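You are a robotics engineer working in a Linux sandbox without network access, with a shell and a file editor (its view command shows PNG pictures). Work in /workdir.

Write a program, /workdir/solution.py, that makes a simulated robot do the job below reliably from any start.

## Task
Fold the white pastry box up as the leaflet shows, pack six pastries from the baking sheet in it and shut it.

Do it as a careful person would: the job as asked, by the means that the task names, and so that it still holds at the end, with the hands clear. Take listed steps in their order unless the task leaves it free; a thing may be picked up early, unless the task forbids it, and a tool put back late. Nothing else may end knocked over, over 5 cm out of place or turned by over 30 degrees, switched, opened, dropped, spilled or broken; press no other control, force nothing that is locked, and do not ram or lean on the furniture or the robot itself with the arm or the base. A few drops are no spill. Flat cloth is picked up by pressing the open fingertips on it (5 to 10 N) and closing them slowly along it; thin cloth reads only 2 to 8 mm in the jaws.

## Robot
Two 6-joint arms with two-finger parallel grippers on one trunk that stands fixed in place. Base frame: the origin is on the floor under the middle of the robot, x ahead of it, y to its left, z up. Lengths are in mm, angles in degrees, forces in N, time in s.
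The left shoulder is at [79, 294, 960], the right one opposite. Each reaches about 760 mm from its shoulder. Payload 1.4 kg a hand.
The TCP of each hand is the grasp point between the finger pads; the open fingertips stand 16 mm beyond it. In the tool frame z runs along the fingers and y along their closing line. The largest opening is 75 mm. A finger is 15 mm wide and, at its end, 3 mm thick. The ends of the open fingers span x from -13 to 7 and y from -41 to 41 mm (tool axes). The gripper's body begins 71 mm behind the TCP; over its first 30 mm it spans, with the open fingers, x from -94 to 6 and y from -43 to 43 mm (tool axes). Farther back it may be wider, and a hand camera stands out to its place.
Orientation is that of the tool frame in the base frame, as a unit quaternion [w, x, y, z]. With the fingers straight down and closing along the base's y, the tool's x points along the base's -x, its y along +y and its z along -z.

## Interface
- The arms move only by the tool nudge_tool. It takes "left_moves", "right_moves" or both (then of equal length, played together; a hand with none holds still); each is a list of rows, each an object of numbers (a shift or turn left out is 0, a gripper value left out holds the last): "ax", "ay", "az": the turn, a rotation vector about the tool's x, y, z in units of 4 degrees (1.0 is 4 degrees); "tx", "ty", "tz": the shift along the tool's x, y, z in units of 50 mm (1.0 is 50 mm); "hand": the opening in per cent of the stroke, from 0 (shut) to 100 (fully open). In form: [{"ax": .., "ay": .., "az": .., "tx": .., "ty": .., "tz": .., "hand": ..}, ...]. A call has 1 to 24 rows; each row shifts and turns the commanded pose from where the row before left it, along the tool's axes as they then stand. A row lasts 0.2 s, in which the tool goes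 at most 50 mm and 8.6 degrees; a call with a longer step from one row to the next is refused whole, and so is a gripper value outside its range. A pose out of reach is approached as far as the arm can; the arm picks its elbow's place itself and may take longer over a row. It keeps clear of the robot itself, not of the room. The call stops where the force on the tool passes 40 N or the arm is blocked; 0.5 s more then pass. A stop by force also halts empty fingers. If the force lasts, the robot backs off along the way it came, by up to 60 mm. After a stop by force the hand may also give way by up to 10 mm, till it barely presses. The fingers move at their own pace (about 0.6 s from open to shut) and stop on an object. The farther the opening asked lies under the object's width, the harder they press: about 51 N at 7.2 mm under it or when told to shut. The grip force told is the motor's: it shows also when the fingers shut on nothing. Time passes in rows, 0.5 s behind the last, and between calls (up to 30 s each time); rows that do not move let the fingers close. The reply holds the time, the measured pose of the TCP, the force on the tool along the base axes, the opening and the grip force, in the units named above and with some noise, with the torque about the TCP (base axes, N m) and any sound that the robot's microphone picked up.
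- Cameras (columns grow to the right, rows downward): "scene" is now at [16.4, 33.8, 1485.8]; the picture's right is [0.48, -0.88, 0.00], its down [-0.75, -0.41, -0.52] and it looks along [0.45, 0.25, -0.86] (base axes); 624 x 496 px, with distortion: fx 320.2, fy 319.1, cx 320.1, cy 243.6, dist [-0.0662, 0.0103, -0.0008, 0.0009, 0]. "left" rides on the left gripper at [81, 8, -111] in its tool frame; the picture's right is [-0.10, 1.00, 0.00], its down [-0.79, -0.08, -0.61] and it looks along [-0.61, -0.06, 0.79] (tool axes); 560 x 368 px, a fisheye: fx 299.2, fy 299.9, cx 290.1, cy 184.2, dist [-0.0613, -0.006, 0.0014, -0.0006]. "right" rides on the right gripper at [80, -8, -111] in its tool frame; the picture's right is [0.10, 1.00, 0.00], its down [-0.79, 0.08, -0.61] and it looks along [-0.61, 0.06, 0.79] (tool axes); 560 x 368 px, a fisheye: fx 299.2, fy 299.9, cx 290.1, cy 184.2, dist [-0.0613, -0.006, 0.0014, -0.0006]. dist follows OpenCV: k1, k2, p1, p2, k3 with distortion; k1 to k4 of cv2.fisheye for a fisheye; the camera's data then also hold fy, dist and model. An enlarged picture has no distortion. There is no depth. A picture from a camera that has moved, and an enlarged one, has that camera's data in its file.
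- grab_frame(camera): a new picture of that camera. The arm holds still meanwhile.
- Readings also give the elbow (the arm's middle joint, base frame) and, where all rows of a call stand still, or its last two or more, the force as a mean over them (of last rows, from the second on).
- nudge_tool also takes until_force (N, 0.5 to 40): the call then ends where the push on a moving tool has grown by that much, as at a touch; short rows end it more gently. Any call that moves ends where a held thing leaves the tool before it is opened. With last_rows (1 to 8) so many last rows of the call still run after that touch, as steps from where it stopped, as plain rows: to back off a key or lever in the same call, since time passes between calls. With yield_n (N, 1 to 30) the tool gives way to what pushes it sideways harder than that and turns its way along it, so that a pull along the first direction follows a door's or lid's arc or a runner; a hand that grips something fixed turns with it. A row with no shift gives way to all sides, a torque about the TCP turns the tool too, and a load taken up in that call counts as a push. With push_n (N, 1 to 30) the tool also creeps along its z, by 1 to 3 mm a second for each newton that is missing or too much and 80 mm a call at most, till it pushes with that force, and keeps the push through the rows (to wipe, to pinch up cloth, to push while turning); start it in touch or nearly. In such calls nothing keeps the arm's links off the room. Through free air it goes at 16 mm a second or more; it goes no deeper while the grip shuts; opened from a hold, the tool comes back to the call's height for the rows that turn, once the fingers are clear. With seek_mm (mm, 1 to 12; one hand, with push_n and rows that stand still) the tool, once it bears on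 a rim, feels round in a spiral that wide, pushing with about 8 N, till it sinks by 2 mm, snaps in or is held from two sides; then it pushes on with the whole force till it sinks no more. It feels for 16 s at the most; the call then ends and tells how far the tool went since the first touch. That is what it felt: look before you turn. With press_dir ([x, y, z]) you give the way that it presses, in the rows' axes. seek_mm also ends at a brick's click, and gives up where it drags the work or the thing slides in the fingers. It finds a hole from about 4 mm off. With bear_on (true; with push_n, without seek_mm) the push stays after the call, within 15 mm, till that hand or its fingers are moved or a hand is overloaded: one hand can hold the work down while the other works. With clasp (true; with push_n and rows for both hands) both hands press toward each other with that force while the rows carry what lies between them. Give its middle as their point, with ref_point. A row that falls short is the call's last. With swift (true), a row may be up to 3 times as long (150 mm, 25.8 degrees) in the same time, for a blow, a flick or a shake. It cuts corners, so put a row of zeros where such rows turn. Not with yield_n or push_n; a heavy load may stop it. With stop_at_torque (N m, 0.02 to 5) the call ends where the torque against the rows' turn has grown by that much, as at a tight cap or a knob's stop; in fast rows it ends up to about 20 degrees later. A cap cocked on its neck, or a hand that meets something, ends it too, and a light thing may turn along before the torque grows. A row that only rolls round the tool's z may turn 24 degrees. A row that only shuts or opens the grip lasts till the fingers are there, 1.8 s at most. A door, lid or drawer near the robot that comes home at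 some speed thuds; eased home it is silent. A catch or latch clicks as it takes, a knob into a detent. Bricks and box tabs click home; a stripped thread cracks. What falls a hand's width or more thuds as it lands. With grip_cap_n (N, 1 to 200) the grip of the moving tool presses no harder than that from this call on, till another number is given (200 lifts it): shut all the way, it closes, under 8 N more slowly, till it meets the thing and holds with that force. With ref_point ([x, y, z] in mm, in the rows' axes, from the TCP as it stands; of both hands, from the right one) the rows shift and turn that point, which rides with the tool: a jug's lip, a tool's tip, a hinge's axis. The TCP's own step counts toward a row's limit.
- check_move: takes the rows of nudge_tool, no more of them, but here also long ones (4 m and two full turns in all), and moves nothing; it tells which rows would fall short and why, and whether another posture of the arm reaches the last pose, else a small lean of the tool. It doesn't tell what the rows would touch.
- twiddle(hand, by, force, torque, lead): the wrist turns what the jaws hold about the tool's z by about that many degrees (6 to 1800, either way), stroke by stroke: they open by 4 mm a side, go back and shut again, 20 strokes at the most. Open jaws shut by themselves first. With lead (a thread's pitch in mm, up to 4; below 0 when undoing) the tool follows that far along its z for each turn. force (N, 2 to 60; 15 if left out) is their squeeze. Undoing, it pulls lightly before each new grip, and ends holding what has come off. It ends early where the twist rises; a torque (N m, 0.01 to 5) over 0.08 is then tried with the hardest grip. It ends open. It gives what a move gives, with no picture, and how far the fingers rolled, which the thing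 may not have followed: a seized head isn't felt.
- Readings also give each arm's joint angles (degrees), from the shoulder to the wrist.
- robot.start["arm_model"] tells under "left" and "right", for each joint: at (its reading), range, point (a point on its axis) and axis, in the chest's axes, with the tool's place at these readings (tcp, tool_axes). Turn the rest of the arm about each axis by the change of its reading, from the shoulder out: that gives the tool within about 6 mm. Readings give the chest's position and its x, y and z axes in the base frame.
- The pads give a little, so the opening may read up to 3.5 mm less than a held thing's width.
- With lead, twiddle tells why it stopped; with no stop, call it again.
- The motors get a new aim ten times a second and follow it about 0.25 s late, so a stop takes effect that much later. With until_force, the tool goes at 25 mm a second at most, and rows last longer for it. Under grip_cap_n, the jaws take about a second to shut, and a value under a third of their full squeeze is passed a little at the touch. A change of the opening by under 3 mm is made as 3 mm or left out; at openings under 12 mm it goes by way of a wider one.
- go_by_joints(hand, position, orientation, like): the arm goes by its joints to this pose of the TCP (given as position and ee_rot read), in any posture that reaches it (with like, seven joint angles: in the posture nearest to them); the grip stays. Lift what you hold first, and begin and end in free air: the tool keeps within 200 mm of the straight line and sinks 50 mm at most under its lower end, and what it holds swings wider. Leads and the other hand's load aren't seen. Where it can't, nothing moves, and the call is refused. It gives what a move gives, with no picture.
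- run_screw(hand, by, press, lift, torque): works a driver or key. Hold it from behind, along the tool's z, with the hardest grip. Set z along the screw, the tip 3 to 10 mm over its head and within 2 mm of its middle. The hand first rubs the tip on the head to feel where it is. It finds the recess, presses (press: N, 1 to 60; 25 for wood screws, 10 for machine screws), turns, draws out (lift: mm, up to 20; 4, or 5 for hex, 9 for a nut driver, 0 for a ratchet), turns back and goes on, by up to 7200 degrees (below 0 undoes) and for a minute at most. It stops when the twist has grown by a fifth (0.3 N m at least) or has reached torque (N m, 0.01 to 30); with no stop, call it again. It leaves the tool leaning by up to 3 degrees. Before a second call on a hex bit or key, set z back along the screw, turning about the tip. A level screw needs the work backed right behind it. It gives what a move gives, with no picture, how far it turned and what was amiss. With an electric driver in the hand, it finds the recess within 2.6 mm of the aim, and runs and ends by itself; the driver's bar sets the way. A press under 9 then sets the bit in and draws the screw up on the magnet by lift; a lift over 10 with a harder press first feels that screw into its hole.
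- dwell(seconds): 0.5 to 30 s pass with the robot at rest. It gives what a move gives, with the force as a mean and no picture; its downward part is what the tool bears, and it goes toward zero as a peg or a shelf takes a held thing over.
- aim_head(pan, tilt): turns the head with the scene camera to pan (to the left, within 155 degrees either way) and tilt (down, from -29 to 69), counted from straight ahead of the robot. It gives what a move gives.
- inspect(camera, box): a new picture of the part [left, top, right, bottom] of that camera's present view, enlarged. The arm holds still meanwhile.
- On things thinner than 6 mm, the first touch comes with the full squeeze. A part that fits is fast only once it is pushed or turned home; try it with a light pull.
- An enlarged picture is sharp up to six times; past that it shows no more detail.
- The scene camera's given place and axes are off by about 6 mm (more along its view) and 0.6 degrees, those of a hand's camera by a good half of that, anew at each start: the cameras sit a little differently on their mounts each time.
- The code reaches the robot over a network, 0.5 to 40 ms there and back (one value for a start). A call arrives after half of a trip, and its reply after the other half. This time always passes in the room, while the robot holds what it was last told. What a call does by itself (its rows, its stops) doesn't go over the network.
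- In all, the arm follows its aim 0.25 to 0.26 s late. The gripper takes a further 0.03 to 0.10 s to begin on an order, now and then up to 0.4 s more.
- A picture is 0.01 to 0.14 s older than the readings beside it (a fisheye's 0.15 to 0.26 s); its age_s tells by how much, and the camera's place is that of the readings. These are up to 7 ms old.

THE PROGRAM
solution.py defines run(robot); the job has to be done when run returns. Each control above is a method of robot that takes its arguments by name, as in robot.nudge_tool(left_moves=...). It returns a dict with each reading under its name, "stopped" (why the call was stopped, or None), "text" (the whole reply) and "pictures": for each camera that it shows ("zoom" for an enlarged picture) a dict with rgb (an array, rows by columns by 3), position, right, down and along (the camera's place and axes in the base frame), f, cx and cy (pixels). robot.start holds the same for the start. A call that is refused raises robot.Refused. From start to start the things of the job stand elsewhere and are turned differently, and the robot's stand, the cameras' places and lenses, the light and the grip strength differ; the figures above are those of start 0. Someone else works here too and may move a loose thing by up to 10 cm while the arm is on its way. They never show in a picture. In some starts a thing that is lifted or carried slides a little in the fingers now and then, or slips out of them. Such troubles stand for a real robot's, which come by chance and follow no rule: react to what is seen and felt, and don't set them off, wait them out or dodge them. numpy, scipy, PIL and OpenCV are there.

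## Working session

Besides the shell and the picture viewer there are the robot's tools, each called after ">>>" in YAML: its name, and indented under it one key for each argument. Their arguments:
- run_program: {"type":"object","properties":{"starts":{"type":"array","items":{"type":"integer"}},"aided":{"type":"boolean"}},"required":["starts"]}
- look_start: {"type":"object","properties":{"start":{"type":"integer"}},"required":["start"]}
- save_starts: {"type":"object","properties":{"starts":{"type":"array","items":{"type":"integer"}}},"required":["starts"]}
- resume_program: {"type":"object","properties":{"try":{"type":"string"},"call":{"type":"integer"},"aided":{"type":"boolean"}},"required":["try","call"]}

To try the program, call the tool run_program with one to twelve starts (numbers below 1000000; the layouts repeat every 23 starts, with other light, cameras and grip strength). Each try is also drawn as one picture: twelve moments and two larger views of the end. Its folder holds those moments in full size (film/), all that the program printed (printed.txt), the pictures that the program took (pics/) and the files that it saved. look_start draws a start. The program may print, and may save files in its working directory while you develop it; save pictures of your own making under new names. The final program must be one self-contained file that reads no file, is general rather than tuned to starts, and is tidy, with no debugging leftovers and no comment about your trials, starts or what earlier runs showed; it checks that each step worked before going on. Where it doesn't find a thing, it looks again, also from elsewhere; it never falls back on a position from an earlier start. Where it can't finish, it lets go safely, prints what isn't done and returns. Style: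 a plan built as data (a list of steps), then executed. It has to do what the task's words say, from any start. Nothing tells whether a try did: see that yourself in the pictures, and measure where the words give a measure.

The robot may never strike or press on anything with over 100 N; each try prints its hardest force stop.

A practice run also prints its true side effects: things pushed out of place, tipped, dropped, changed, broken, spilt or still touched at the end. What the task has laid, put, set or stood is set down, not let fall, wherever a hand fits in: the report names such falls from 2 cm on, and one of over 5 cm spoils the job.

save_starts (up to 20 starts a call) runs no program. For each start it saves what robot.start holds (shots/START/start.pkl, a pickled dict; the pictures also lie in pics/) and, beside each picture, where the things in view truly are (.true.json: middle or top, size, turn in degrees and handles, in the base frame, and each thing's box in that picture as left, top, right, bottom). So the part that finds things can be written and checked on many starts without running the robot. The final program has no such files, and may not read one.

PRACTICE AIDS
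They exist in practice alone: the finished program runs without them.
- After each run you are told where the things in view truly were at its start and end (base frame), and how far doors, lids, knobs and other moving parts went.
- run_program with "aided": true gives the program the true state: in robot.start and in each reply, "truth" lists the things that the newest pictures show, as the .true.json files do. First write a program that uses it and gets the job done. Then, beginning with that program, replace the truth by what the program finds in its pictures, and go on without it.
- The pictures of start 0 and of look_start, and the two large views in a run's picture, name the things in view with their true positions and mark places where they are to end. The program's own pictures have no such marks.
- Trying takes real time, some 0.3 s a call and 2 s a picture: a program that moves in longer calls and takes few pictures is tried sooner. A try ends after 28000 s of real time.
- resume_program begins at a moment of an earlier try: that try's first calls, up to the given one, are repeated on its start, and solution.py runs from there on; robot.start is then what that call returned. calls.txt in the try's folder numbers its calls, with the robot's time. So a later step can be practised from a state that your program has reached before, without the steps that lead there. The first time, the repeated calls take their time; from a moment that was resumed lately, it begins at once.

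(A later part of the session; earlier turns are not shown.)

```bash
cd /workdir; cat src/a_base.py src/c_box.py
```

```text
"""Fold the white pastry box up, pack six pastries in it and shut it.

Lengths are in mm, angles in degrees, forces in N. The box frame has u toward the box's right side,
v toward its lid and w up from the table, with the origin under the middle of its base.
"""
from contextlib import suppress
from copy import copy
from dataclasses import dataclass, field, replace
from functools import cache
from itertools import product, takewhile

import cv2
import numpy as np
from scipy.optimize import least_squares
from scipy.spatial import ConvexHull, cKDTree
from scipy.spatial.transform import Rotation

X, Y, Z = np.eye(3)


class Failed(Exception):
    """A step cannot be done or did not work."""


class OutOfReach(Failed):
    """A hand cannot get where it is needed."""


class Stopped(Failed):
    """The robot ended a move early."""


def vec(*values):
    return np.array(values, float)


def unit(a):
    return a / np.linalg.norm(a, axis=-1, keepdims=True)


def turn(rotvec):
    return cv2.Rodrigues(np.radians(np.asarray(rotvec, float)))[0]


def turn_of(matrix):
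    return np.degrees(Rotation.from_matrix(matrix).as_rotvec())


def wrap(angle):
    return (angle + 180) % 360 - 180


def cross(a, b):
    a, b = np.asarray(a), np.asarray(b)
    return a[..., [1, 2, 0]] * b[..., [2, 0, 1]] - a[..., [2, 0, 1]] * b[..., [1, 2, 0]]


def frame(along, closing):
    """Tool axes with the fingers along one direction, closing as near to the other as can be."""
    z = unit(along)
    x = unit(cross(closing, z))
    return np.column_stack([x, cross(z, x), z])


def downward(heading=0.0, pitch=0.0, lean=0.0):
    """Tool axes: fingers down, closing across the heading, pointing ahead by pitch and to the left by lean."""
    return turn(Z * heading) @ turn(X * lean) @ turn(-Y * pitch) @ np.diag([-1.0, 1.0, -1.0])


# ---------------------------------------------------------------- the blank

CARD = 2.8
ROLLED = {"front wall": 89, "wall top": 80, "inner wall": 100}      # the folds with the tabs in their slots
FRONT_EARS = ("left front ear", "right front ear")


@dataclass
class Panel:
    parent: str
    hinge: np.ndarray       # a point of the crease in the flat blank
    outward: np.ndarray     # from the crease into this panel
    outline: np.ndarray


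def blank_panels():
    def mirrored(points):
        return [(-u, v) for u, v in points[::-1]]

    def add(name, parent, hinge, outward, outline):
        panels[name] = Panel(parent, vec(*hinge, CARD / 2), vec(*outward, 0), np.array(outline, float))

    def middle(name, parent, hinge, way, half):
        add(name, parent, (0, hinge), (0, way), half + mirrored(half))

    def pair(name, parent, hinge, outward, outline):
        add("right " + name, parent.format("right"), hinge, outward, outline)
        add("left " + name, parent.format("left"), (-hinge[0], hinge[1]), (-outward[0], outward[1]), mirrored(outline))

    panels = {}
    middle("base", None, 0, 0, [(101.5, -76.7), (101.5, 76.7)])
    pair("side", "base", (101.5, 0), (1, 0), [(101.5, -73.3), (144.6, -73.3), (144.6, 73.3), (101.5, 73.3)])
    pair("front ear", "{} side", (124, -73.3), (0, -1),
         [(105.3, -73.3), (105.3, -128.5), (133.5, -128.5), (143, -109), (143, -73.3)])
    pair("back ear", "{} side", (124, 73.3), (0, 1), [(105.3, 73.3), (143, 73.3), (143, 104), (133, 123.6), (105.3, 123.6)])
    middle("front wall", "base", -76.7, -1, [(103, -119.7), (103, -76.7)])
    middle("wall top", "front wall", -119.7, -1, [(99.2, -126.6), (99.2, -119.7)])
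    middle("inner wall", "wall top", -126.6, -1,
           [(38, -166.8), (40, -169.7), (71, -169.7), (73, -166.8), (96.3, -166.8), (99, -126.6)])
    middle("back wall", "base", 76.7, 1, [(101.7, 76.7), (101.7, 119.9)])
    middle("lid", "back wall", 119.9, 1, [(97.4, 119.9), (97.4, 263)])
    pair("lid wing", "lid", (97.3, 191), (1, 0),
         [(97.3, 126.3), (104, 129), (112, 135.5), (120, 144), (126.5, 153.5), (132.5, 164.5), (132.5, 243), (97.3, 256)])
    middle("lid flap", "lid", 263, 1, [(93, 263), (81, 298)])
    return panels


PANELS = blank_panels()
SLOTS = [np.array([(u - 18.5, -72.3), (u - 18.5, -67.4), (u + 18.5, -67.4), (u + 18.5, -72.3)]) for u in (-56.4, 56.4)]


def edge_samples(outline, step):
    """Points along a polygon's sides, with their normals to the right of the way round."""
    points, normals = [], []
    for a, b in zip(outline, np.roll(outline, -1, axis=0)):
        length = np.linalg.norm(b - a)
        count = max(1, int(length / step)) if length >= 6 else 0
        for share in (np.arange(count) + 0.5) / max(count, 1):
            points.append(a + (b - a) * (1.5 + share * (length - 3)) / length)
            normals.append(vec(b[1] - a[1], a[0] - b[0]) / length)
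    return np.reshape(points, (-1, 2)), np.reshape(normals, (-1, 2))


def within(outline, points):
    """Which of the points lie inside the polygon."""
    inside = np.zeros(points.shape[:-1], bool)
    x, y = points[..., 0], points[..., 1]
    for (ax, ay), (bx, by) in zip(outline, np.roll(outline, -1, axis=0)):
        if ay != by:
            inside ^= ((ay > y) != (by > y)) & (x < ax + (y - ay) * (bx - ax) / (by - ay))
    return inside


def lifted(points, height):
    return np.column_stack([points, np.full(len(points), height)])


def blank_edges(step=5.0):
    """Samples of the blank's cuts and creases: their panel's number, place, outward normal and whether the card is cut there."""
    parts = []
    for number, outline in [*enumerate(panel.outline for panel in PANELS.values()), *((0, slot) for slot in SLOTS)]:
        points, normals = edge_samples(outline, step)
        joined = np.array([within(panel.outline, points + normals) for panel in PANELS.values()])
        cut = ~joined.any(0) | any(outline is slot for slot in SLOTS)
        once = cut | joined[:number].any(0)
        parts.append([part[once] for part in (np.full(len(points), number), lifted(points, 0.0), lifted(normals, 0.0), cut)])
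    return [np.concatenate(column) for column in zip(*parts)]


def half_planes(outline, count=12):
    """The panel's convex hull as that many rows (a, b, c), with a u + b v + c <= 0 inside."""
    return np.resize(ConvexHull(outline).equations, (count, 3))


NAMES = list(PANELS)
EDGE_PANEL, EDGE_POINT, EDGE_NORMAL, EDGE_CUT = blank_edges()
BOUNDS = np.array([half_planes(panel.outline) for panel in PANELS.values()])


def family(name):
    """The panel and all that hang on it."""
    return [name] + [member for other, panel in PANELS.items() if panel.parent == name for member in family(other)]


def apart_from(names):
    """The panels that do not move with any of these."""
    return [name for name in NAMES if not any(name in family(other) for other in names)]


def face_points(name, step=7.0):
    outline = PANELS[name].outline
    grid = np.stack(np.meshgrid(*map(np.arange, outline.min(0) + 1, outline.max(0), (step, step))), -1).reshape(-1, 2)
    return lifted(np.vstack([grid[within(outline, grid)], edge_samples(outline, step)[0]]), CARD / 2)


FACES = {name: face_points(name) for name in PANELS}


@dataclass
class Crease:
    """A crease in the base frame; a panel at 0 degrees lies `out` from it and at 90 degrees `up`."""
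    origin: np.ndarray
    out: np.ndarray
    up: np.ndarray

    @property
    def axis(self):
        return cross(self.out, self.up)

    def way(self, angle):
        return np.cos(np.radians(angle)) * self.out + np.sin(np.radians(angle)) * self.up

    def point(self, angle, radius):
        return self.origin + radius * self.way(angle)

    def slid(self, along):
        return replace(self, origin=self.origin + along * self.axis)


@dataclass
class Box:
    """Where the box lies and how far each crease is folded."""
    x: float
    y: float
    yaw: float
    folds: dict = field(default_factory=dict)

    @property
    def axes(self):
        return turn(Z * self.yaw)

    def at(self, u, v=None, w=0.0):
        """A point of the box frame in the base frame."""
        local = u if v is None else vec(u, v, w)
        return local @ self.axes.T + vec(self.x, self.y, TABLE)

    def local(self, points):
        return (points - vec(self.x, self.y, TABLE)) @ self.axes

    def holds(self, point):
        return within(PANELS["base"].outline, self.local(point))

    def toward(self, other, share):
        return replace(self, x=self.x + (other.x - self.x) * share, y=self.y + (other.y - self.y) * share,
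                       yaw=self.yaw + wrap(other.yaw - self.yaw) * share)

    def moved(self, change):
        return replace(self, x=self.x + change[0], y=self.y + change[1], yaw=wrap(self.yaw + change[2]))

    def apart(self, other):
        """About how far the rim of the base moves from this pose to the other."""
        return np.hypot(other.x - self.x, other.y - self.y) + 2.5 * abs(wrap(other.yaw - self.yaw))

    def folded(self, changes):
        return replace(self, folds={**self.folds, **changes})

    def placement(self, name):
        """The turn and shift that take a panel from the flat blank to its place in the base frame."""
        panel = PANELS[name]
        if panel.parent is None:
            return self.axes, vec(self.x, self.y, TABLE)
        axes, shift = self.placement(panel.parent)
        if not self.fold(name):
            return axes, shift
        fold = turn(cross(panel.outward, Z) * self.fold(name))
        return axes @ fold, shift + axes @ (panel.hinge - fold @ panel.hinge)

    def placements(self):
        return map(np.array, zip(*map(self.placement, PANELS)))

    def crease(self, name):
        panel = PANELS[name]
        axes, shift = self.placement(panel.parent)
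        return Crease(axes @ panel.hinge + shift, axes @ panel.outward, axes @ Z)

    def fold(self, name):
        return self.folds.get(name, 0.0)

    def rolled(self):
        return sum(map(self.fold, ROLLED)) > 245

    def locked(self):
        """The folds that the rolled front wall keeps as they are."""
        return {**ROLLED, **dict.fromkeys(FRONT_EARS, 90)} if self.rolled() else {}

    def on(self, name, points):
        """Points of a panel, given in the flat blank, in the base frame."""
        axes, shift = self.placement(name)
        return np.asarray(points, float) @ axes.T + shift

    def cloud(self, *left_out):
        """Points all over the panels that stand off the table."""
        points = np.vstack([self.on(name, FACES[name]) for name in PANELS if name not in left_out])
        return points[points[:, 2] > TABLE + 12]
```

```bash
cd /workdir; W=200 dev/lg 070_19 0 2 | head -90; ls runs/070_start19; cat dev/devlib.py | head -150
```

```text
== 0 find the flat blank (call 0)
 left 214 224 [-6.3 6. -0.1]
 left 99 109 [1.7 3.7 1.5]
 left 152 166 [-3.6 4.9 0.8]
 left 141 159 [-1.8 2.6 2.8]
 left 131 141 [-1.6 2.8 -0.2]
 left 140 172 [-1.8 1.6 2.5]
 left 103 105 [-7.7 2.7 2.9]
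 left 133 136 [-8. 6.5 -0.1]
 right 189 244 [-11.7 4.5 -6.5]
 right 170 182 [-10.1 -2.3 -12.6]
 right 238 254 [-10.3 0.5 -2.2]
 right 220 250 [-11.4 1.9 -6.1]
 right 113 157 [-12.1 7. -4. ]
 right 94 109 [-8.4 3.6 0. ]
 right 164 173 [-5.3 3.3 -2.9]
 right 204 227 [-6.1 2.4 1. ]
 arms rms 1.4 n 16 [-1.6 -1.3 1. 0.1 -0.5 -1.4] [ 0.4 -1. 0.2 -1.9 -2.2 0.8] [2. 7. 1.6]
 head [ 9.9 -4.1 -5.7 0.1 0. 1.7] 323 328
 gauge [-3.1 8.1 1.5]
[44 65s] blank [396.9 213.1 -26.2]
[46 65s] q323/328 [397. 213.1 -26.2] | err [ 0. -0. 0.] 
== 1 prise a side up (call 46)
 pose [397. 213.1 -26.2] here margin 15.0 of 1
SHORT ["left hand out of reach, approached as far as the arm can: row 9 (row 9: the arm would meet the robot's body; short by 5.0 mm and 1.0 degrees)"]
 lever ((25.0), -1) 0.0 gap 48.4 exp 51.6 [-2.7 -2. 0.2]
[59 91s] q323/328 [405.7 210.7 -25.8] ls=2 | err [-0.2 0.3 0.1] 
 pose [405.7 210.7 -25.8] here margin 15.0 of 1
 lever ((25.0), -1) 1.6 gap 44.9 exp 51.5 [0.2 3.4 1.8]
[72 116s] q333/348 [424.9 202.6 -24.3] ls=1 | err [0.1 0.2 0.1] 
 pose [424.9 202.6 -24.3] here margin 15.0 of 1
 lever ((25.0), -1) 1.0 gap 44.7 exp 51.6 [-3.1 -1.8 1.1]
[85 140s] q332/348 [443.2 196.6 -23.3] ls=2 | err [-0.1 -0. 0.1] 
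 pose [443.2 196.6 -23.3] here margin 15.0 of 1
 lever ((25.0), -1) 2.3 gap 44.7 exp 51.5 [-4.3 -1.6 1.2]
[100 168s] q323/339 [476. 176. -27.4] ls=2 | err [0.3 0.2 0.2] 
 pose [440. 250. -27.4] margin 12.0 of 1
 dragged [-1.4 8.8 2.4] [ -1.9 2.5 -10.8]
ASTRAY left False [-0. 2.1 -0.7 0.6 -0.6 -0. ]
[110 184s] q330/342 [443.8 232.3 -30.9] | err [-0.5 0.2 -0.1] 
 pose [443.8 232.3 -30.9] here margin 15.0 of 1
 lever ((-25.0), -1) 2.1 gap 45.2 exp 51.5 [-0.1 -1.2 1.1]
[124 212s] q339/358 [478.4 212.7 -30.6] ls=1 | err [-0.4 0.3 -0.1] 
 pose [478.4 212.7 -30.6] here margin 15.0 of 1
 lever ((-25.0), -1) 1.4 gap 42.6 exp 51.5 [-3.2 -1.8 1.3]
[138 242s] q326/339 [507.1 197.4 -30.6] ls=2 | err [-0.4 0.3 -0. ] 
 pose [440. 250. -30.6] margin 12.0 of 1
 dragged [0.9 5.4 2.2] [ -3.3 1.8 -10.8]
[148 258s] q320/338 [453.1 238.6 -34.8] | err [-0.1 -0.1 -0.2] 
 pose [453.1 238.6 -34.8] here margin 12.6 of 1
 lever ((-50.0), -1) 1.8 gap 46.1 exp 51.5 [-5.1 -0.5 0.9]
[161 284s] q320/338 [464.4 234.9 -33.6] ls=3 | err [ 0.1 0.3 -0. ] 
 pose [464.4 234.9 -33.6] here margin 14.7 of 1
 lever ((-50.0), -1) 2.6 gap 44.7 exp 51.5 [-3.3 -0.6 1.2]
[174 309s] q328/347 [496.9 216.9 -35.5] ls=8 | err [0.1 0.2 0. ] 
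 pose [496.9 216.9 -35.5] here margin 7.4 of 1
 lever ((-50.0), -1) 7.8 gap 60.3 exp 68.0 [-1.9 -0.2 1.2]
[187 336s] q334/360 [508.8 211.4 -33.7] ls=9 | err [-0.1 -0. -0.1] 
 pose [440. 220. -33.7] margin 7.0 of 5
 dragged [-7.1 5.1 2.5] [ -3.6 -0. -11.6]
[197 351s] q321/338 [449.3 222.8 -37.7] | err [-0.1 0.4 -0.1] 
 pose [449.3 222.8 -37.7] here margin 9.6 of 1
 lever ((-50.0), -1) 8.4 gap 63.5 exp 68.0 [-3.1 -1.8 1. ]
[210 376s] q311/329 [462.1 214.1 -36.2] ls=9 | err [ 0.1 0.1 -0. ] 
NOT DONE prise a side up
end 376s real 552s
calls.txt
ck_0.pkl
ck_1.pkl
film
film.png
log.txt
looks.pkl
pics
printed.txt
solution.py

# ---- development helpers
import pickle, os, json, time, sys, types, traceback
DRY=os.getcwd().startswith('/tmp/dry')
np.set_printoptions(precision=1,suppress=True,linewidth=220)
_m=types.ModuleType('sol'); sys.modules['sol']=_m
for _k,_v in list(globals().items()):
    if isinstance(_v,type) and _k in 'Aim Arm Body Box Crease View Room Eyes Job Hands Grasp Fit HandShot'.split(): _v.__module__='sol'; setattr(_m,_k,_v)
G=types.SimpleNamespace(most=800,blind=None,tries=None,quiet=0,robot=None,gauge=None,help=False,stop=None,spy=True,t0=time.time(),job=None)
def r1(x): return round(float(x),1) if isinstance(x,(float,np.floating)) else x
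def log(*a):
    if not G.quiet:
        with open('log.txt','a') as f: f.write(' '.join(str(r1(x)) for x in a).replace('np.float64','').replace('np.int64','')+'\n')
short=lambda k:''.join(w[0] for w in k.split())
def records(d,name='looks.pkl'):
    with open(d+'/'+name,'rb') as f:
        while True:
            try: r=pickle.load(f)
            except EOFError: return
            r['lens']['rgb']=cv2.imdecode(r.pop('png'),1); yield r
class Counted:
    def __init__(s,robot,n=0): s._r=robot; s.n=n; s.start=robot.start; s.Refused=robot.Refused; s.truth={}; s.pastries=[]; s.note(robot.start); s.t=robot.start['time_s']
    def note(s,r):
        s.fresh={}
        for t in r.get('truth') or []:
            n=t['name']; n=n[17:] if n.startswith('white pastry box ') else n
            s.truth[n]=t; s.fresh[n]=t
        s.seen=[t for t in r.get('truth') or [] if t['name']=='pastry']
    def __getattr__(s,k):
        f=getattr(s._r,k)
        def g(**kw):
            s.n+=1
            if s.n>G.most: raise SystemError('too many calls')
            r=f(**kw); s.t=r.get('time_s',s.t)
            if r.get('pictures'): s.note(r)
            if k in('inspect','grab_frame') and 'heard' in r.get('text',''): log('SOUND in picture call'); G.job.body.clicks+=r['text'].count('click')
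            return r
        return g
def exact_box(things):
    t=things['white pastry box']; v=vec(t['centre'][0],t['centre'][1],t['yaw']); folds={k:h['now'] for k,h in things.items() if 'now' in h and k in PANELS}
    def res(p):
        b=Box(*p,folds); r=[*(p-v)]
        for k,h in G.robot.fresh.items():
            if k in PANELS and 'pivot' in h and PANELS[k].parent=='base': r+=list((np.array(h['pivot'])-b.crease(k).origin)[:2])
        return r
    return Box(*least_squares(res,v).x,folds)
def aided(): return not DRY and 'white pastry box' in G.robot.truth
def true_box():
    t=exact_box(G.robot.truth); cal,true=G.gauge; p=cal.at(true.local(vec(t.x,t.y,TABLE)))
    return Box(p[0],p[1],wrap(t.yaw+cal.yaw-true.yaw),t.folds)
def true_pastries(): return [G.gauge[0].at(G.gauge[1].local(np.array(t['centre']))) for t in G.robot.seen]
def keep(eyes,view,kind,**k):
    with open('looks.pkl','ab') as f:
        pickle.dump(dict(n=G.robot.n,kind=kind,lens={a:b for a,b in view.lens.items() if a!='rgb'},png=cv2.imencode('.png',view.rgb)[1],place=view.place,axes=view.axes,hidden=cv2.imencode('.png',view.hidden)[1],
            room=(cv2.imencode('.png',np.minimum(eyes.room.inside,255).astype(np.uint8))[1],cv2.imencode('.png',eyes.room.things.astype(np.uint8))[1],eyes.room.tint,eyes.room.red,eyes.room.light),
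            truth=true_box() if aided() and G.gauge else None,fresh=list(G.robot.fresh),pastries=true_pastries() if aided() and G.gauge else None,**k),f)
def unkeep(r):
    room=Room.__new__(Room); i,t,room.tint,room.red,room.light=r['room']; room.inside=cv2.imdecode(i,0).astype(float); room.things=cv2.imdecode(t,0).astype(float); room.chart()
    eyes=Eyes(None); eyes.room=room
    return eyes,View(r['lens'],r['place'],r['axes'],cv2.imdecode(r['hidden'],0))
def spy(job,names):
    if G.quiet or not G.spy or not aided(): return ''
    v=job.eyes.close_up(job.box); keep(job.eyes,v,'spy',prior=job.box); t=true_box(); f=G.robot.fresh
    return (f'box {vec(*job.box.local(t.at(0,0))[:2],wrap(t.yaw-job.box.yaw))} ' if 'bw' in names else '')+' '.join(f"{short(k)}{'' if k in f else '?'}={t.fold(k):.0f}" for k in PANELS if short(k) in names.split())+(f" tilt {f['white pastry box']['tilt']}" if f.get('white pastry box',{}).get('tilt') else '')
def _wrap(cls,name):
    def deco(f):
        old=getattr(cls,name); setattr(cls,"raw_"+name,old); setattr(cls,name,lambda s,*a,**k:f(old,s,*a,**k))
    return deco
@_wrap(Job,'rehearse')
def _(old,s,*a):
    G.quiet+=1
    try: return old(s,*a)
    finally: G.quiet-=1
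@_wrap(Eyes,'close_up')
def _(old,s,box): G.zoom=old(s,box); return G.zoom
@_wrap(Eyes,'calibrate')
def _(old,s,box):
    b=old(s,box)
    if aided(): G.gauge=(b,exact_box(G.robot.truth)); log('  gauge',vec(b.x-G.gauge[1].x,b.y-G.gauge[1].y,wrap(b.yaw-G.gauge[1].yaw)))
    log(f'[{G.robot.n} {G.robot.t:.0f}s] blank',vec(b.x,b.y,b.yaw)); return b
@_wrap(Eyes,'hand_shot')
def _(old,s,arm):
    shot=old(s,arm)
    if not DRY: keep(s,shot.view(arm.offset,arm.mount),'hand')
    return shot
@_wrap(Eyes,'find')
def _(old,s,last,box,doubts):
    try: b=old(s,last,box,doubts)
    except Failed:
        if not(G.help and aided()): keep(s,s.wide,'wide',prior=box); keep(s,G.zoom,'find',last=last,prior=box,doubts=doubts,got=None); log('  lost',s.quality); raise
        b=None
    keep(s,s.wide,'wide',prior=box); keep(s,G.zoom,'find',last=last,prior=box,doubts=doubts,got=b)
    line=f'[{G.robot.n} {G.robot.t:.0f}s] q{s.quality[0]}/{s.quality[1]}'
    if b: line+=f' {vec(b.x,b.y,b.yaw)} '+' '.join(f'{short(k)}={b.fold(k):.0f}' for k in NAMES if k in doubts or abs(b.fold(k)-box.fold(k))>3)
    if aided():
        t=true_box(); bad=b is None
        if b:
            e={k:b.fold(k)-t.fold(k) for k in G.robot.fresh if k in PANELS}; bad=b.apart(t)>8 or any(abs(v)>(12 if k in ROLLED else 6) for k,v in e.items())
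            line+=f' | err {vec(b.x-t.x,b.y-t.y,wrap(b.yaw-t.yaw))} '+' '.join(f'{short(k)}{v:+.0f}' for k,v in e.items() if abs(v)>2.5)
        if bad: line+=' WRONG '+' '.join(f'{short(k)}={v:.0f}' for k,v in t.folds.items() if abs(v)>2 and k in G.robot.fresh)
        if bad and G.help: b=replace(t,folds={**(b or box).folds,**{k:t.fold(k) for k in G.robot.fresh if k in PANELS and (abs(t.fold(k))>1 or (b or box).fold(k))}})
    log(line); return b
@_wrap(Eyes,'glance')
def _(old,s,box,doubts):
    b=old(s,box,doubts); keep(s,G.zoom,'glance',prior=box,doubts=doubts,got=b); t=true_box() if aided() else None
    if b is None or 'lid' in doubts: log('  glance',s.quality,b and vec(b.x-box.x,b.y-box.y,b.yaw-box.yaw,b.fold('back wall'),b.fold('lid')),'true',t and vec(t.x-box.x,t.y-box.y,wrap(t.yaw-box.yaw),t.fold('back wall'),t.fold('lid')))
    if G.help and t:
        if 'lid' in doubts: s.hand_shot(s.body.right)
        if 'lid' in doubts and 'lid' in G.robot.fresh: return t
        return (b or box) if t.apart(box)<9 else None
    return b
@_wrap(Eyes,'pastry_near')
def _(old,s,arm,place):
    p=old(s,arm,place); t=min(true_pastries(),key=lambda t:np.linalg.norm(t-p),default=None) if aided() else None
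    log('    hand sees',(p-place)[:2],'' if t is None else ('true',t-place)); return p
def checkpoint(job,number):
    b=job.body; r,rep,w=b.robot,b.reply,job.eyes.wide; b.robot=None; b.reply={'text':'','stopped':None}
    pickle.dump((job,G.gauge,r.n,r.truth),open(f'ck_{number}.pkl','wb')); b.robot,b.reply=r,rep
def run(robot,resume=None):
    G.robot=robot=Counted(robot); first=0; steps=plan()
    if resume:
        job,G.gauge,robot.n,robot.truth=pickle.load(open(resume,'rb')); job.body.robot=robot; job.body.reply=robot.start; first=int(resume.split('_')[-1][:-4]); job.body.__dict__.setdefault('clicks',0); [job.__dict__.setdefault(k,v) for k,v in vars(Job(job.body,job.eyes)).items()]
    else: body=Body(robot); job=Job(body,Eyes(body))
    G.job=job
    if G.blind is not None: _f=Eyes.guesses; Eyes.guesses=lambda s,*a:__import__('itertools').islice(_f(s,*a),G.blind)
    try:
        for number,step in list(enumerate(steps))[first:G.stop]:
            if not DRY: checkpoint(job,number)
            log(f'== {number} {step.text} (call {robot.n})')
            if G.tries: step.tries=G.tries
            if not carry_out(job,step): log('NOT DONE',step.text); print('Not done:',step.text); break
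        else: log('ALL DONE'); print('all done'); DRY or checkpoint(job,G.stop or 99); log(f'== {G.stop or 99} end (call {robot.n})')
    except Exception: log(traceback.format_exc()); raise
    log(f'end {robot.t:.0f}s real {time.time()-G.t0:.0f}s')
if os.environ.get('WAYS'):
    @_wrap(Arm,'swing_to')
    def _(old,s,aim,things):
        t0=time.time(); path=old(s,aim,things); dt=time.time()-t0
        if G.quiet: return path
        P=[s.aim.about(TIP)]+[a.about(TIP) for a in path]
        sp=np.array([s.spaces(a.toward(b,t),things) for a,b in zip(P,P[1:]) for t in np.linspace(0,1,6)])
        log('  way',s.name,len(path),f'{dt:.2f}s','least',sp.min(0),'ends',sp[0][:2],sp[-1][:2],'top',max(a.point[2] for a in P)-TABLE)
        return path
```

```bash
cd /workdir; cat src/b_arm.py
```

```text
# ---------------------------------------------------------------- arms

JOINTS = [0, 1, 3, 4, 5, 6]
STIFFNESS = np.radians([80, 80, 80, 10, 10, 10])     # N m per degree
DEAD_BAND = vec(0.2, 0.45, 0.5, 0.42, 0.3, 0.32)     # what friction keeps a joint short of its aim
FLEX = 0.08 / STIFFNESS                              # give that the motors' readings do not show
TORQUE_NOISE = vec(0.7, 1, 1, 0.1, 0.1, 0.1)
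AMPLE = 12.0                                         # a margin to the joints' ends past which more is no better
MOST_TRAIL = 13.0                                    # a joint that trails its aim by more counts as blocked
ELBOW_STRAIGHT = 14.0
STROKE = 75.0
TIP = vec(0, 0, 16)
TABLE = 740.0
HOVER = TABLE + 110
MOUNT_FRONT, MOUNT_TOP = 150.0, 895.0                # the plate that carries the arms
FREE_AIR = vec(30, 40, 25)                           # a travelling hand's distance from the box, the table and the plate
CRAMPED = 3000.0                                     # a way that lacks more of that, summed in squares, is not taken
DETOURS = sorted(((up + down) / 8 + (abs(bow[0]) + abs(bow[1])) * 0.6, up, down, bow) for up, down, bow in
                 product((0, 40, 80, 130), (0, 40, 80, 130), ((0, 0), (-8, -6), (-16, -12), (0, -20), (-24, -22), (-16, 12))))
FINGER = np.array([(x, y, z) for z, wide, thick in ((16, 5, 2.5), (2, 16, 4), (-12, 28, 6), (-35, 56, 16), (-58, 85, 25))
                   for x in np.linspace(-wide, 6, 2 + wide // 30) for y in (0, thick)], float)
BULK = np.array([(x, y, z) for x in (-94, -60, -27, 6) for y in (-45, -15, 15, 45) for z in (-68, -100, -135)]
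                + [(x, y, z) for x in (70, 106) for y in (-25, 0, 25) for z in (-102, -138)] + [(20, 0, -150), (45, 0, -140)]
                + [(-44 + 45 * np.cos(a), 45 * np.sin(a), z) for a in np.arange(8) * np.pi / 4 for z in range(-165, -290, -30)])


@dataclass
class Aim:
    """The tool's point `at` lies on `point`; there it pushes on the world with `force` and twists it with `torque`."""
    point: np.ndarray
    axes: np.ndarray
    gap: float = None
    at: np.ndarray = field(default_factory=TIP.copy)
    force: np.ndarray = field(default_factory=lambda: np.zeros(3))
    torque: np.ndarray = field(default_factory=lambda: np.zeros(3))

    def about(self, at):
        """The same pose, told by another point of the tool."""
        return replace(self, point=self.point + self.axes @ (at - self.at), at=at)

    def shifted(self, shift, **changes):
        return replace(self, point=self.point + shift, **changes)

    def turned(self, origin, rotvec, **changes):
        step = turn(rotvec)
        return replace(self, point=origin + step @ (self.point - origin), axes=step @ self.axes, **changes)

    def back(self, distance, **changes):
        """Drawn back along the fingers."""
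        return self.shifted(-distance * self.axes[:, 2], **changes)

    def idle(self):
        return replace(self, force=np.zeros(3), torque=np.zeros(3))

    def tcp(self):
        return self.point - self.axes @ self.at

    def hull(self):
        """Points on the outside of the gripper, its camera and its wrist."""
        finger = FINGER + Y * (self.gap or 0) / 2
        return np.vstack([finger, finger * vec(1, -1, 1), BULK]) @ self.axes.T + self.tcp()

    def bulk(self):
        """The hull without the fingers' ends."""
        points = self.hull()
        return points[(points - self.tcp()) @ self.axes[:, 2] < -30]

    def off_plate(self):
        """How far the hand is from the robot's plate."""
        points = self.bulk()
        return np.maximum(points[:, 0] - MOUNT_FRONT, points[:, 2] - MOUNT_TOP).min()

    def clearance(self, points):
        """About how far the points are from the hand."""
        x, y, z = ((points - self.tcp()) @ self.axes).T
        y, half = np.abs(y), (self.gap or 0) / 2
        wide, thick = np.interp(-z, [-16, 12, 58], [5, 28, 88]), np.interp(-z, [-16, 12, 55], [2.5, 6, 25])
        parts = [(x - 6, (-wide - x) * 0.7, half - y, y - half - thick, z - 16, -71 - z),
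                 (x - 8, -94 - x, y - 45, z + 66, -140 - z),
                 (x - 106, 70 - x, y - 25, z + 102, -140 - z),
                 (x - 70, -x, y - 12, z + 130, -160 - z),
                 (np.hypot(x + 44, y) - 45, z + 135, -290 - z)]
        return min(np.max(part, axis=0).min(initial=999) for part in parts)

    def toward(self, other, share):
        def mix(a, b):
            return a + (b - a) * share
        axes = turn(turn_of(other.axes @ self.axes.T) * share) @ self.axes
        return Aim(mix(self.point, other.point), axes, mix(self.gap, other.gap), mix(self.at, other.at),
                   mix(self.force, other.force), mix(self.torque, other.torque))


class Arm:
    """Kinematics of one arm, its measured errors, and what it was last told."""

    def __init__(self, start, name):
        model = start["arm_model"][name]
        chest, origin = np.array(start["chest axes"]).T, np.array(start["chest position"])
        self.name = name
        self.side = 1 if name == "left" else -1
        self.home = np.array(model["at"], float)[JOINTS]
        self.range = np.array(model["range"], float)[JOINTS]
        self.range[2, 0] = ELBOW_STRAIGHT
        self.points = np.array(model["point"])[JOINTS] @ chest.T + origin
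        self.spins = unit(np.array(model["axis"])[JOINTS] @ chest.T)
        self.home_tcp = chest @ np.array(model["tcp"]) + origin
        self.home_axes = Rotation.from_matrix(chest @ np.array(model["tool_axes"]).T).as_matrix()
        self.offset = np.zeros(6)
        self.mount = np.zeros(6)
        self.room = None
        self.tightest = AMPLE
        self.read(start)
        self.adopt(self.gap)
        self.astray = False         # whether a stop has left the robot's own command in doubt
        camera, (tcp, axes) = start["pictures"][name], self.chain(self.q)[:2]
        frame = Rotation.from_matrix(np.column_stack([camera["right"], camera["down"], camera["along"]])).as_matrix()
        self.camera = axes.T @ (camera["position"] - tcp), axes.T @ frame

    def chain(self, q):
        """TCP, tool axes, and each joint's place and axis."""
        axes, shift, points, spins = np.eye(3), np.zeros(3), [], []
        for point, spin, angle in zip(self.points, self.spins, q - self.home):
            points.append(axes @ point + shift)
            spins.append(axes @ spin)
            step = turn(spin * angle)
            shift = shift + axes @ (point - step @ point)
            axes = axes @ step
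        return axes @ self.home_tcp + shift, axes @ self.home_axes, np.array(points), np.array(spins)

    def solve(self, tcp, axes, q, margin=0.0):
        """Joint angles near q that give the pose with that margin to the joints' ends, or None."""
        low, high = self.range[:, 0] + margin, self.range[:, 1] - margin
        for _ in range(40):
            place, frame, points, spins = self.chain(q)
            error = np.r_[tcp - place, 200 * np.radians(turn_of(axes @ frame.T))]
            if np.linalg.norm(error) < 0.03:
                return q
            jacobian = np.vstack([cross(spins, place - points).T, 200 * spins.T])
            step = np.degrees(np.linalg.solve(jacobian.T @ jacobian + 30 * np.eye(6), jacobian.T @ error))
            after = np.clip(q + step * min(1.0, 20 / np.abs(step).max()), low, high)
            if np.abs(after - q).max() < 1e-4:
                break
            q = after
        return None

    def levers(self, q, at):
        """Joint torques (N m) for each newton at the tool's point `at`."""
        tcp, axes, points, spins = self.chain(q)
        return cross(spins, tcp + axes @ at - points) / 1000

    def sag(self, q):
        tcp, axes, points, spins = self.chain(q)
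        masses = [(1, 1.47, (points[1] + points[2]) / 2), (2, 0.98, (points[2] + points[3]) / 2),
                  (3, 0.47, points[4]), (4, 0.4, points[5]), (5, 0.7, tcp + axes @ vec(-26, 0, -93))]
        torque = np.zeros(6)
        for last, mass, centre in masses:
            torque[:last + 1] -= 9.81e-3 * mass * cross(spins, centre - points)[:last + 1, 2]
        return FLEX * torque

    def note(self, tcp, axes, near):
        exact = self.solve(tcp, axes, near, -5)
        self.q = near if exact is None else exact

    def read(self, reply):
        w, x, y, z = reply[self.name + "_ee_rot"]
        self.note(np.array(reply[self.name + "_position"], float), Rotation.from_quat([x, y, z, w]).as_matrix(),
                  np.array(reply[self.name + "_joint angles"], float)[JOINTS])
        self.gap = float(reply[self.name + "_finger_gap"])

    def adopt(self, gap):
        """Take the pose as read for the commanded one."""
        self.told = self.due = self.wanted = self.q.copy()
        self.slack = np.zeros(6)
        self.aim = Aim(*self.pose(), gap)

    def load(self):
        """Joint torques with which the arm presses on something."""
        return STIFFNESS * (self.told - self.slack - self.q)

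    def true_angles(self):
        return self.q + self.offset + self.sag(self.q) - FLEX * self.load()

    def pose(self, at=TIP):
        """Where the tool's point `at` truly is, and the tool's axes."""
        tcp, axes = self.chain(self.true_angles())[:2]
        return tcp + axes @ at, axes

    def push(self, at=None):
        """The force that the tool puts on the world, reckoned from how far the joints trail."""
        levers = self.levers(self.q, self.aim.at if at is None else at)
        return np.linalg.lstsq(levers / TORQUE_NOISE[:, None], self.load() / TORQUE_NOISE, rcond=None)[0]

    def bearing(self, point):
        return np.degrees(np.arctan2(*(point - self.points[0])[1::-1]))

    def middle(self, point):
        """A posture in the middle of the joints' ranges that faces the point."""
        wrist = self.chain(np.r_[self.home[:4], 90, 0])[0]
        return vec(self.home[0] + self.spins[0, 2] * wrap(self.bearing(point) - self.bearing(wrist)), 35, 95, 40, 90, 0)

    def angles_for(self, aim, near=None, margin=4.0):
        """The readings at which the tool is truly at the aim, and the torques for its force; None out of reach."""
        q = self.solve(aim.tcp(), aim.axes, self.middle(aim.point) if near is None else near + self.offset, -4)
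        if q is None:
            return None
        torque = self.levers(q, aim.at) @ aim.force + self.chain(q)[3] @ aim.torque
        q = q - self.offset - self.sag(q) + FLEX * torque
        for angles in (q, q + torque / STIFFNESS):
            if np.any(angles < self.range[:, 0] + margin) or np.any(angles > self.range[:, 1] - margin):
                return None
        return q, torque

    def reach(self, aim):
        """The readings for an aim that the arm is to swing to."""
        found = self.angles_for(aim)
        if found is None:
            raise OutOfReach(f"the {self.name} hand cannot reach {aim.point.round()}")
        return found[0]

    def row(self, gap):
        """The next row toward the joint angles that are due."""
        tcp, axes = self.chain(self.told)[:2]
        for share in 0.8 ** np.arange(20):
            told = self.due if share == 1 else self.told + share * (self.due - self.told)
            new_tcp, new_axes = self.chain(told)[:2]
            shift, angle = axes.T @ (new_tcp - tcp), turn_of(axes.T @ new_axes)
            if np.linalg.norm(shift) < 49 and np.linalg.norm(angle) < 8.4:
                break
        self.told = told
        row = dict(zip(("tx", "ty", "tz", "ax", "ay", "az"), map(float, np.r_[shift / 50, angle / 4])))
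        row["hand"] = float(np.clip(100 * gap / STROKE, 0, 100))
        return row

    def steps_to(self, aim, pace):
        """Number of rows from the last aim to this one."""
        shift = np.linalg.norm(aim.tcp() - self.aim.tcp()) + 2.5 * np.linalg.norm(aim.force - self.aim.force)
        angle = np.linalg.norm(turn_of(aim.axes @ self.aim.axes.T)) + 0.9 * np.linalg.norm(aim.force - self.aim.force)
        return int(np.ceil(max(shift / pace, angle / min(7.0, 0.5 * pace), 1)))

    def rows_to(self, aim, count):
        """Rows to the aim, with what friction and the wanted force take added to the command."""
        start = self.aim
        if abs(start.at[1] - aim.at[1]) > abs(start.gap - aim.gap) / 2 + 1 or np.any(start.at[::2] != aim.at[::2]):
            start = start.about(aim.at)
        rows = []
        for share in np.arange(1, count + 1) / count:
            between = start.toward(aim, share)
            found = self.angles_for(between, self.wanted, 0.8)
            if found is None:
                raise OutOfReach(f"the {self.name} hand cannot reach {between.point.round()}")
            rows.append(self.row_for(*found, between.gap))
        self.aim = aim
        return rows

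    def row_for(self, q, torque, gap):
        self.slack = np.clip(self.slack + 4 * (q - self.wanted), -DEAD_BAND, DEAD_BAND)
        self.wanted = q
        self.due = q + torque / STIFFNESS + self.slack
        return self.row(gap)

    def clear(self, aim):
        """Whether the hand keeps off the robot's plate, the table and the other things on it."""
        return aim.off_plate() > 15 and (self.room is None or self.room.spare(aim.bulk()) > 7)

    def spaces(self, aim, things):
        """How far the hand is from the things, from the table with what stands on it, and from the robot's plate."""
        return vec(aim.clearance(things), self.room.spare(aim.hull()) if self.room else 999, aim.off_plate())

    def by_joints(self, first, last, bow):
        """Aims on the way that the joints take between two aims, with shoulder and elbow bowed aside by that much."""
        start, end = (self.solve(aim.tcp(), aim.axes, seed, -5) for aim, seed in ((first, self.wanted), (last, self.middle(last.point))))
        if start is None or end is None:
            return []
        count = max(int(np.ceil(np.abs(end - start).max() / 9)), 4 if any(bow) else 1)
        postures = [start + (end - start) * share + np.sin(np.pi * share) ** 0.6 * vec(0, *bow, 0, 0, 0) for share in np.arange(1, count) / count]
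        poses = [self.chain(np.clip(q, self.range[:, 0] + 5, self.range[:, 1] - 5))[:2] for q in postures]
        return [Aim(tcp + axes @ TIP, axes, last.gap) for tcp, axes in poses]

    def swing_to(self, aim, things):
        """Aims that lead to this one through free air: up as far as need be, over by the joints, and down."""
        self.reach(aim)
        ends = [end.idle().about(TIP) for end in (self.aim, aim)]
        spaces = [np.maximum(self.spaces(end, things), 0) for end in ends]

        @cache
        def raised(end, lift):
            return self.over(ends[end], ends[end].point[2] + lift)

        def crowding(path, bound):
            total = 0.0
            for a, b in zip(path, path[1:]):
                count = 1 + int(np.linalg.norm(a.hull() - b.hull(), axis=1).max() / 20)
                for pose in (a.toward(b, share) for share in np.arange(1, count + 1) / count):
                    gained = [space - 2 + 0.25 * np.linalg.norm(pose.point - end.point) for space, end in zip(spaces, ends)]
                    total += (np.clip(np.min([FREE_AIR, *gained], axis=0) - self.spaces(pose, things), 0, 40) ** 2).sum()
                    if total > bound:
                        return total
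            return total

        chosen, least = None, np.inf
        for detour, up, down, bow in DETOURS:
            if detour >= least:
                break
            first, last = raised(0, up), raised(1, down)
            path = [ends[0]] + [first] * (up > 0) + self.by_joints(first, last, bow) + [last] * (down > 0)
            cost = detour + crowding(path + ends[1:], least - detour)
            if cost < least:
                chosen, least = path[1:], cost
                why = up, down, bow  #D
        if least > 100 and not G.quiet: log('  crowded', self.name, least, why, spaces)  #D
        if least > CRAMPED:
            raise OutOfReach(f"the {self.name} hand has no free way to {aim.point.round()}")
        return chosen + [aim]

    def margin(self, aims):
        """How far the joints stay from their ends on the way through the aims; below 0 where one is out of reach."""
        least, near = 90.0, None
        for aim in aims:
            found = self.angles_for(aim, near, 0.0) if self.clear(aim) else None
            if found is None:
                return -1.0
            near = found[0]
            told = near + found[1] / STIFFNESS
            if Aim(*self.chain(told)[:2], aim.gap, np.zeros(3)).off_plate() <= 15:
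                return -1.0
            low, high = np.minimum(near, told) - self.range[:, 0], self.range[:, 1] - np.maximum(near, told)
            stretch, wind_up = low[2] ** 2 / 100, 4 * (MOST_TRAIL - np.abs(told - near).max())
            least = min(least, *low, *high, stretch, wind_up)
        return least

    def best(self, options, aims_of, others=(), things=None):
        """The first option whose aims leave ample room to the joints' ends and to the other hand's aims, else the roomiest."""
        tree = cKDTree(np.vstack([aim.hull() for aim in others])) if others else None
        chosen, most = None, 2.0
        for option in options:
            aims = aims_of(option)
            score = min(AMPLE, (min(tree.query(aim.hull())[0].min() for aim in aims) - 22) / 2) if others else AMPLE
            if things is not None and score > most:
                score = min(score, 1.5 * min(aim.clearance(things) for aim in aims))
            score = min(score, self.margin(aims)) if score > most else score
            if score > most:
                chosen, most = option, score
            if most >= AMPLE:
                break
        if chosen is None:
            raise OutOfReach(f"the {self.name} hand finds no way to the work")
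        self.tightest = min(self.tightest, most)
        return chosen

    def over(self, aim, height):
        """The aim raised toward that height as far as the arm reaches, without its force."""
        free = aim.idle()
        lifts = (free.shifted(Z * lift) for lift in np.arange(height - aim.point[2], 0, -8))
        return next((lifted for lifted in lifts if self.angles_for(lifted, None, 5)), free)

    def miss(self):  #D
        return self.pose(self.aim.at)[0] - self.aim.point  #D

    def here(self):
        """An idle aim at the pose that the tool has."""
        return Aim(*self.pose(), self.aim.gap)


class Body:
    """Both arms, and the calls that move them."""

    def __init__(self, robot):
        self.robot = robot
        self.left, self.right = Arm(robot.start, "left"), Arm(robot.start, "right")
        self.arms = (self.left, self.right)
        self.reply = robot.start
        self.things = np.zeros((0, 3))      # points that a hand on its way has to clear
        self.clicks = 0

    def other(self, arm):
        return self.right if arm is self.left else self.left

    def take(self, reply):
        self.reply = reply
        self.clicks += sum(line.count("click") for line in reply["text"].splitlines() if line.startswith("heard"))
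        if "heard" in reply["text"]: log("SOUND", [l for l in reply["text"].split("\n") if "heard" in l])  #D
        for arm in self.arms:
            arm.read(reply)

    def play(self, rows, **options):
        for first in range(0, max(map(len, rows.values())), 24):
            moves = {arm.name + "_moves": part[first:first + 24] for arm, part in rows.items()}
            self.take(self.robot.nudge_tool(**moves, **options))
            if "short by" in self.reply["text"]: log("SHORT", [l for l in self.reply["text"].split("\n") if "short by" in l])  #D
            if self.reply["stopped"]:
                for arm in self.arms:
                    arm.adopt(arm.gap if arm in rows else arm.aim.gap)
                    arm.astray = True
                raise Stopped(f"a move was {self.reply['stopped']}")

    def move(self, paths, pace=35.0, rest=0, **options):
        """Lead each arm through its list of aims; the lists' items are reached together."""
        saved = {arm: dict(vars(arm)) for arm in paths}
        rows = {arm: [] for arm in paths}
        try:
            for index in range(max(map(len, paths.values()))):
                aims = {arm: path[min(index, len(path) - 1)] for arm, path in paths.items()}
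                aims = {arm: aim if aim.gap is not None else replace(aim, gap=arm.aim.gap) for arm, aim in aims.items()}
                count = max(arm.steps_to(aim, pace) for arm, aim in aims.items())
                for arm, aim in aims.items():
                    rows[arm] += arm.rows_to(aim, count)
        except Failed:
            for arm, state in saved.items():
                vars(arm).update(state)
            raise
        while any(arm.told is not arm.due for arm in paths):
            for arm in paths:
                rows[arm].append(arm.row(arm.aim.gap))
        self.play({arm: part + [{"hand": part[-1]["hand"]}] * rest for arm, part in rows.items()}, **options)

    def go(self, arm, *aims, **options):
        self.move({arm: list(aims)}, **options)

    def grip(self, arm, gap, cap, rows=2):
        """Work the fingers alone, with no more than that force."""
        arm.aim = replace(arm.aim, gap=gap)
        self.play({arm: [{"hand": 100 * gap / STROKE}] * rows}, grip_cap_n=cap)

    def persist(self, paths, **options):
        """Move on although the card gives way between the fingers or holds a hand back."""
        holds = {arm: [arm.aim] for arm in self.arms if arm.aim.force.any()}
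        for _ in range(3):
            with suppress(Stopped):
                return self.move(paths, **options)
            paths = {**holds, **paths}
            log("  persist", self.reply["stopped"])  #D

    def insist(self, arm, aim, **options):
        self.persist({arm: [aim]}, **options)

    def guide(self, arm, aim, drift, ways, rounds=2, pace=12):
        """Go to the aim and make up what the tool misses it by along those ways; returns the new allowance."""
        for _ in range(rounds):
            self.insist(arm, aim.shifted(drift), pace=pace)
            miss = ways @ (arm.pose(aim.at)[0] - aim.point)
            drift = drift - 0.8 * miss @ ways
            if np.linalg.norm(miss) < 3:
                break
        return drift

    def reset(self, arm):
        """Set the robot's command anew to the one that is reckoned with here."""
        tcp, axes = arm.chain(arm.told)[:2]
        quaternion = np.roll(Rotation.from_matrix(axes).as_quat(), 1)
        with suppress(self.robot.Refused):
            self.take(self.robot.go_by_joints(hand=arm.name, position=tcp.tolist(), orientation=quaternion.tolist(),
                                              like=list(map(float, self.reply[arm.name + "_joint angles"]))))
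            arm.astray = bool(self.reply["stopped"])
        log("  reset", arm.name, arm.astray, arm.told - arm.q)  #D

    def travel(self, goals, rest=0):
        """Swing each arm through free air to its aim."""
        for arm in goals:
            if np.abs(arm.told - arm.q).max() > 2: log("ASTRAY", arm.name, arm.astray, arm.told - arm.q)  #D
            if arm.astray:
                self.reset(arm)
        things = np.vstack([self.things] + [arm.aim.hull() for arm in self.arms if arm not in goals])
        self.move({arm: arm.swing_to(aim, things) for arm, aim in goals.items()}, pace=45, rest=rest)

    def park(self, *arms):
        """Lift the hands off the work and swing them out of the head's view."""
        goals = {arm: Aim(vec(290, arm.side * 520, TABLE + 200), downward(arm.side * 35, 15), STROKE) for arm in arms}
        goals = {arm: aim for arm, aim in goals.items() if np.linalg.norm(arm.aim.point - aim.point) > 40}
        if goals:
            self.travel(goals)

    def wait(self, seconds):
        self.take(self.robot.dwell(seconds=seconds))

    def grips(self, arm, least, most):
        return least < arm.gap < most


class Rehearsal(Body):
    """Stands in for the robot to find out whether moves are in reach; nothing moves."""

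    def __init__(self, body):
        vars(self).update(vars(body))
        self.left, self.right = self.arms = tuple(map(copy, body.arms))
        for arm in self.arms:
            arm.tightest, arm.astray = AMPLE, False

    def move(self, paths, **_):
        for arm, path in paths.items():
            for aim in path:
                found = arm.angles_for(aim, arm.wanted, 1.5)
                if found is None:
                    raise OutOfReach(f"the {arm.name} hand cannot reach {aim.point.round()}")
                arm.q = arm.wanted = found[0]
                arm.told, arm.slack = found[0] + found[1] / STIFFNESS, np.zeros(6)
                arm.aim = aim if aim.gap is not None else replace(aim, gap=arm.aim.gap)
                arm.gap = max(arm.aim.gap, CARD)

    def travel(self, goals, rest=0):
        for arm, aim in goals.items():
            arm.wanted = arm.reach(aim)
        self.move({arm: [aim] for arm, aim in goals.items()})

    def play(self, rows, **_):
        pass

    def wait(self, seconds):
        pass

    def grips(self, arm, least, most):
        return True
```

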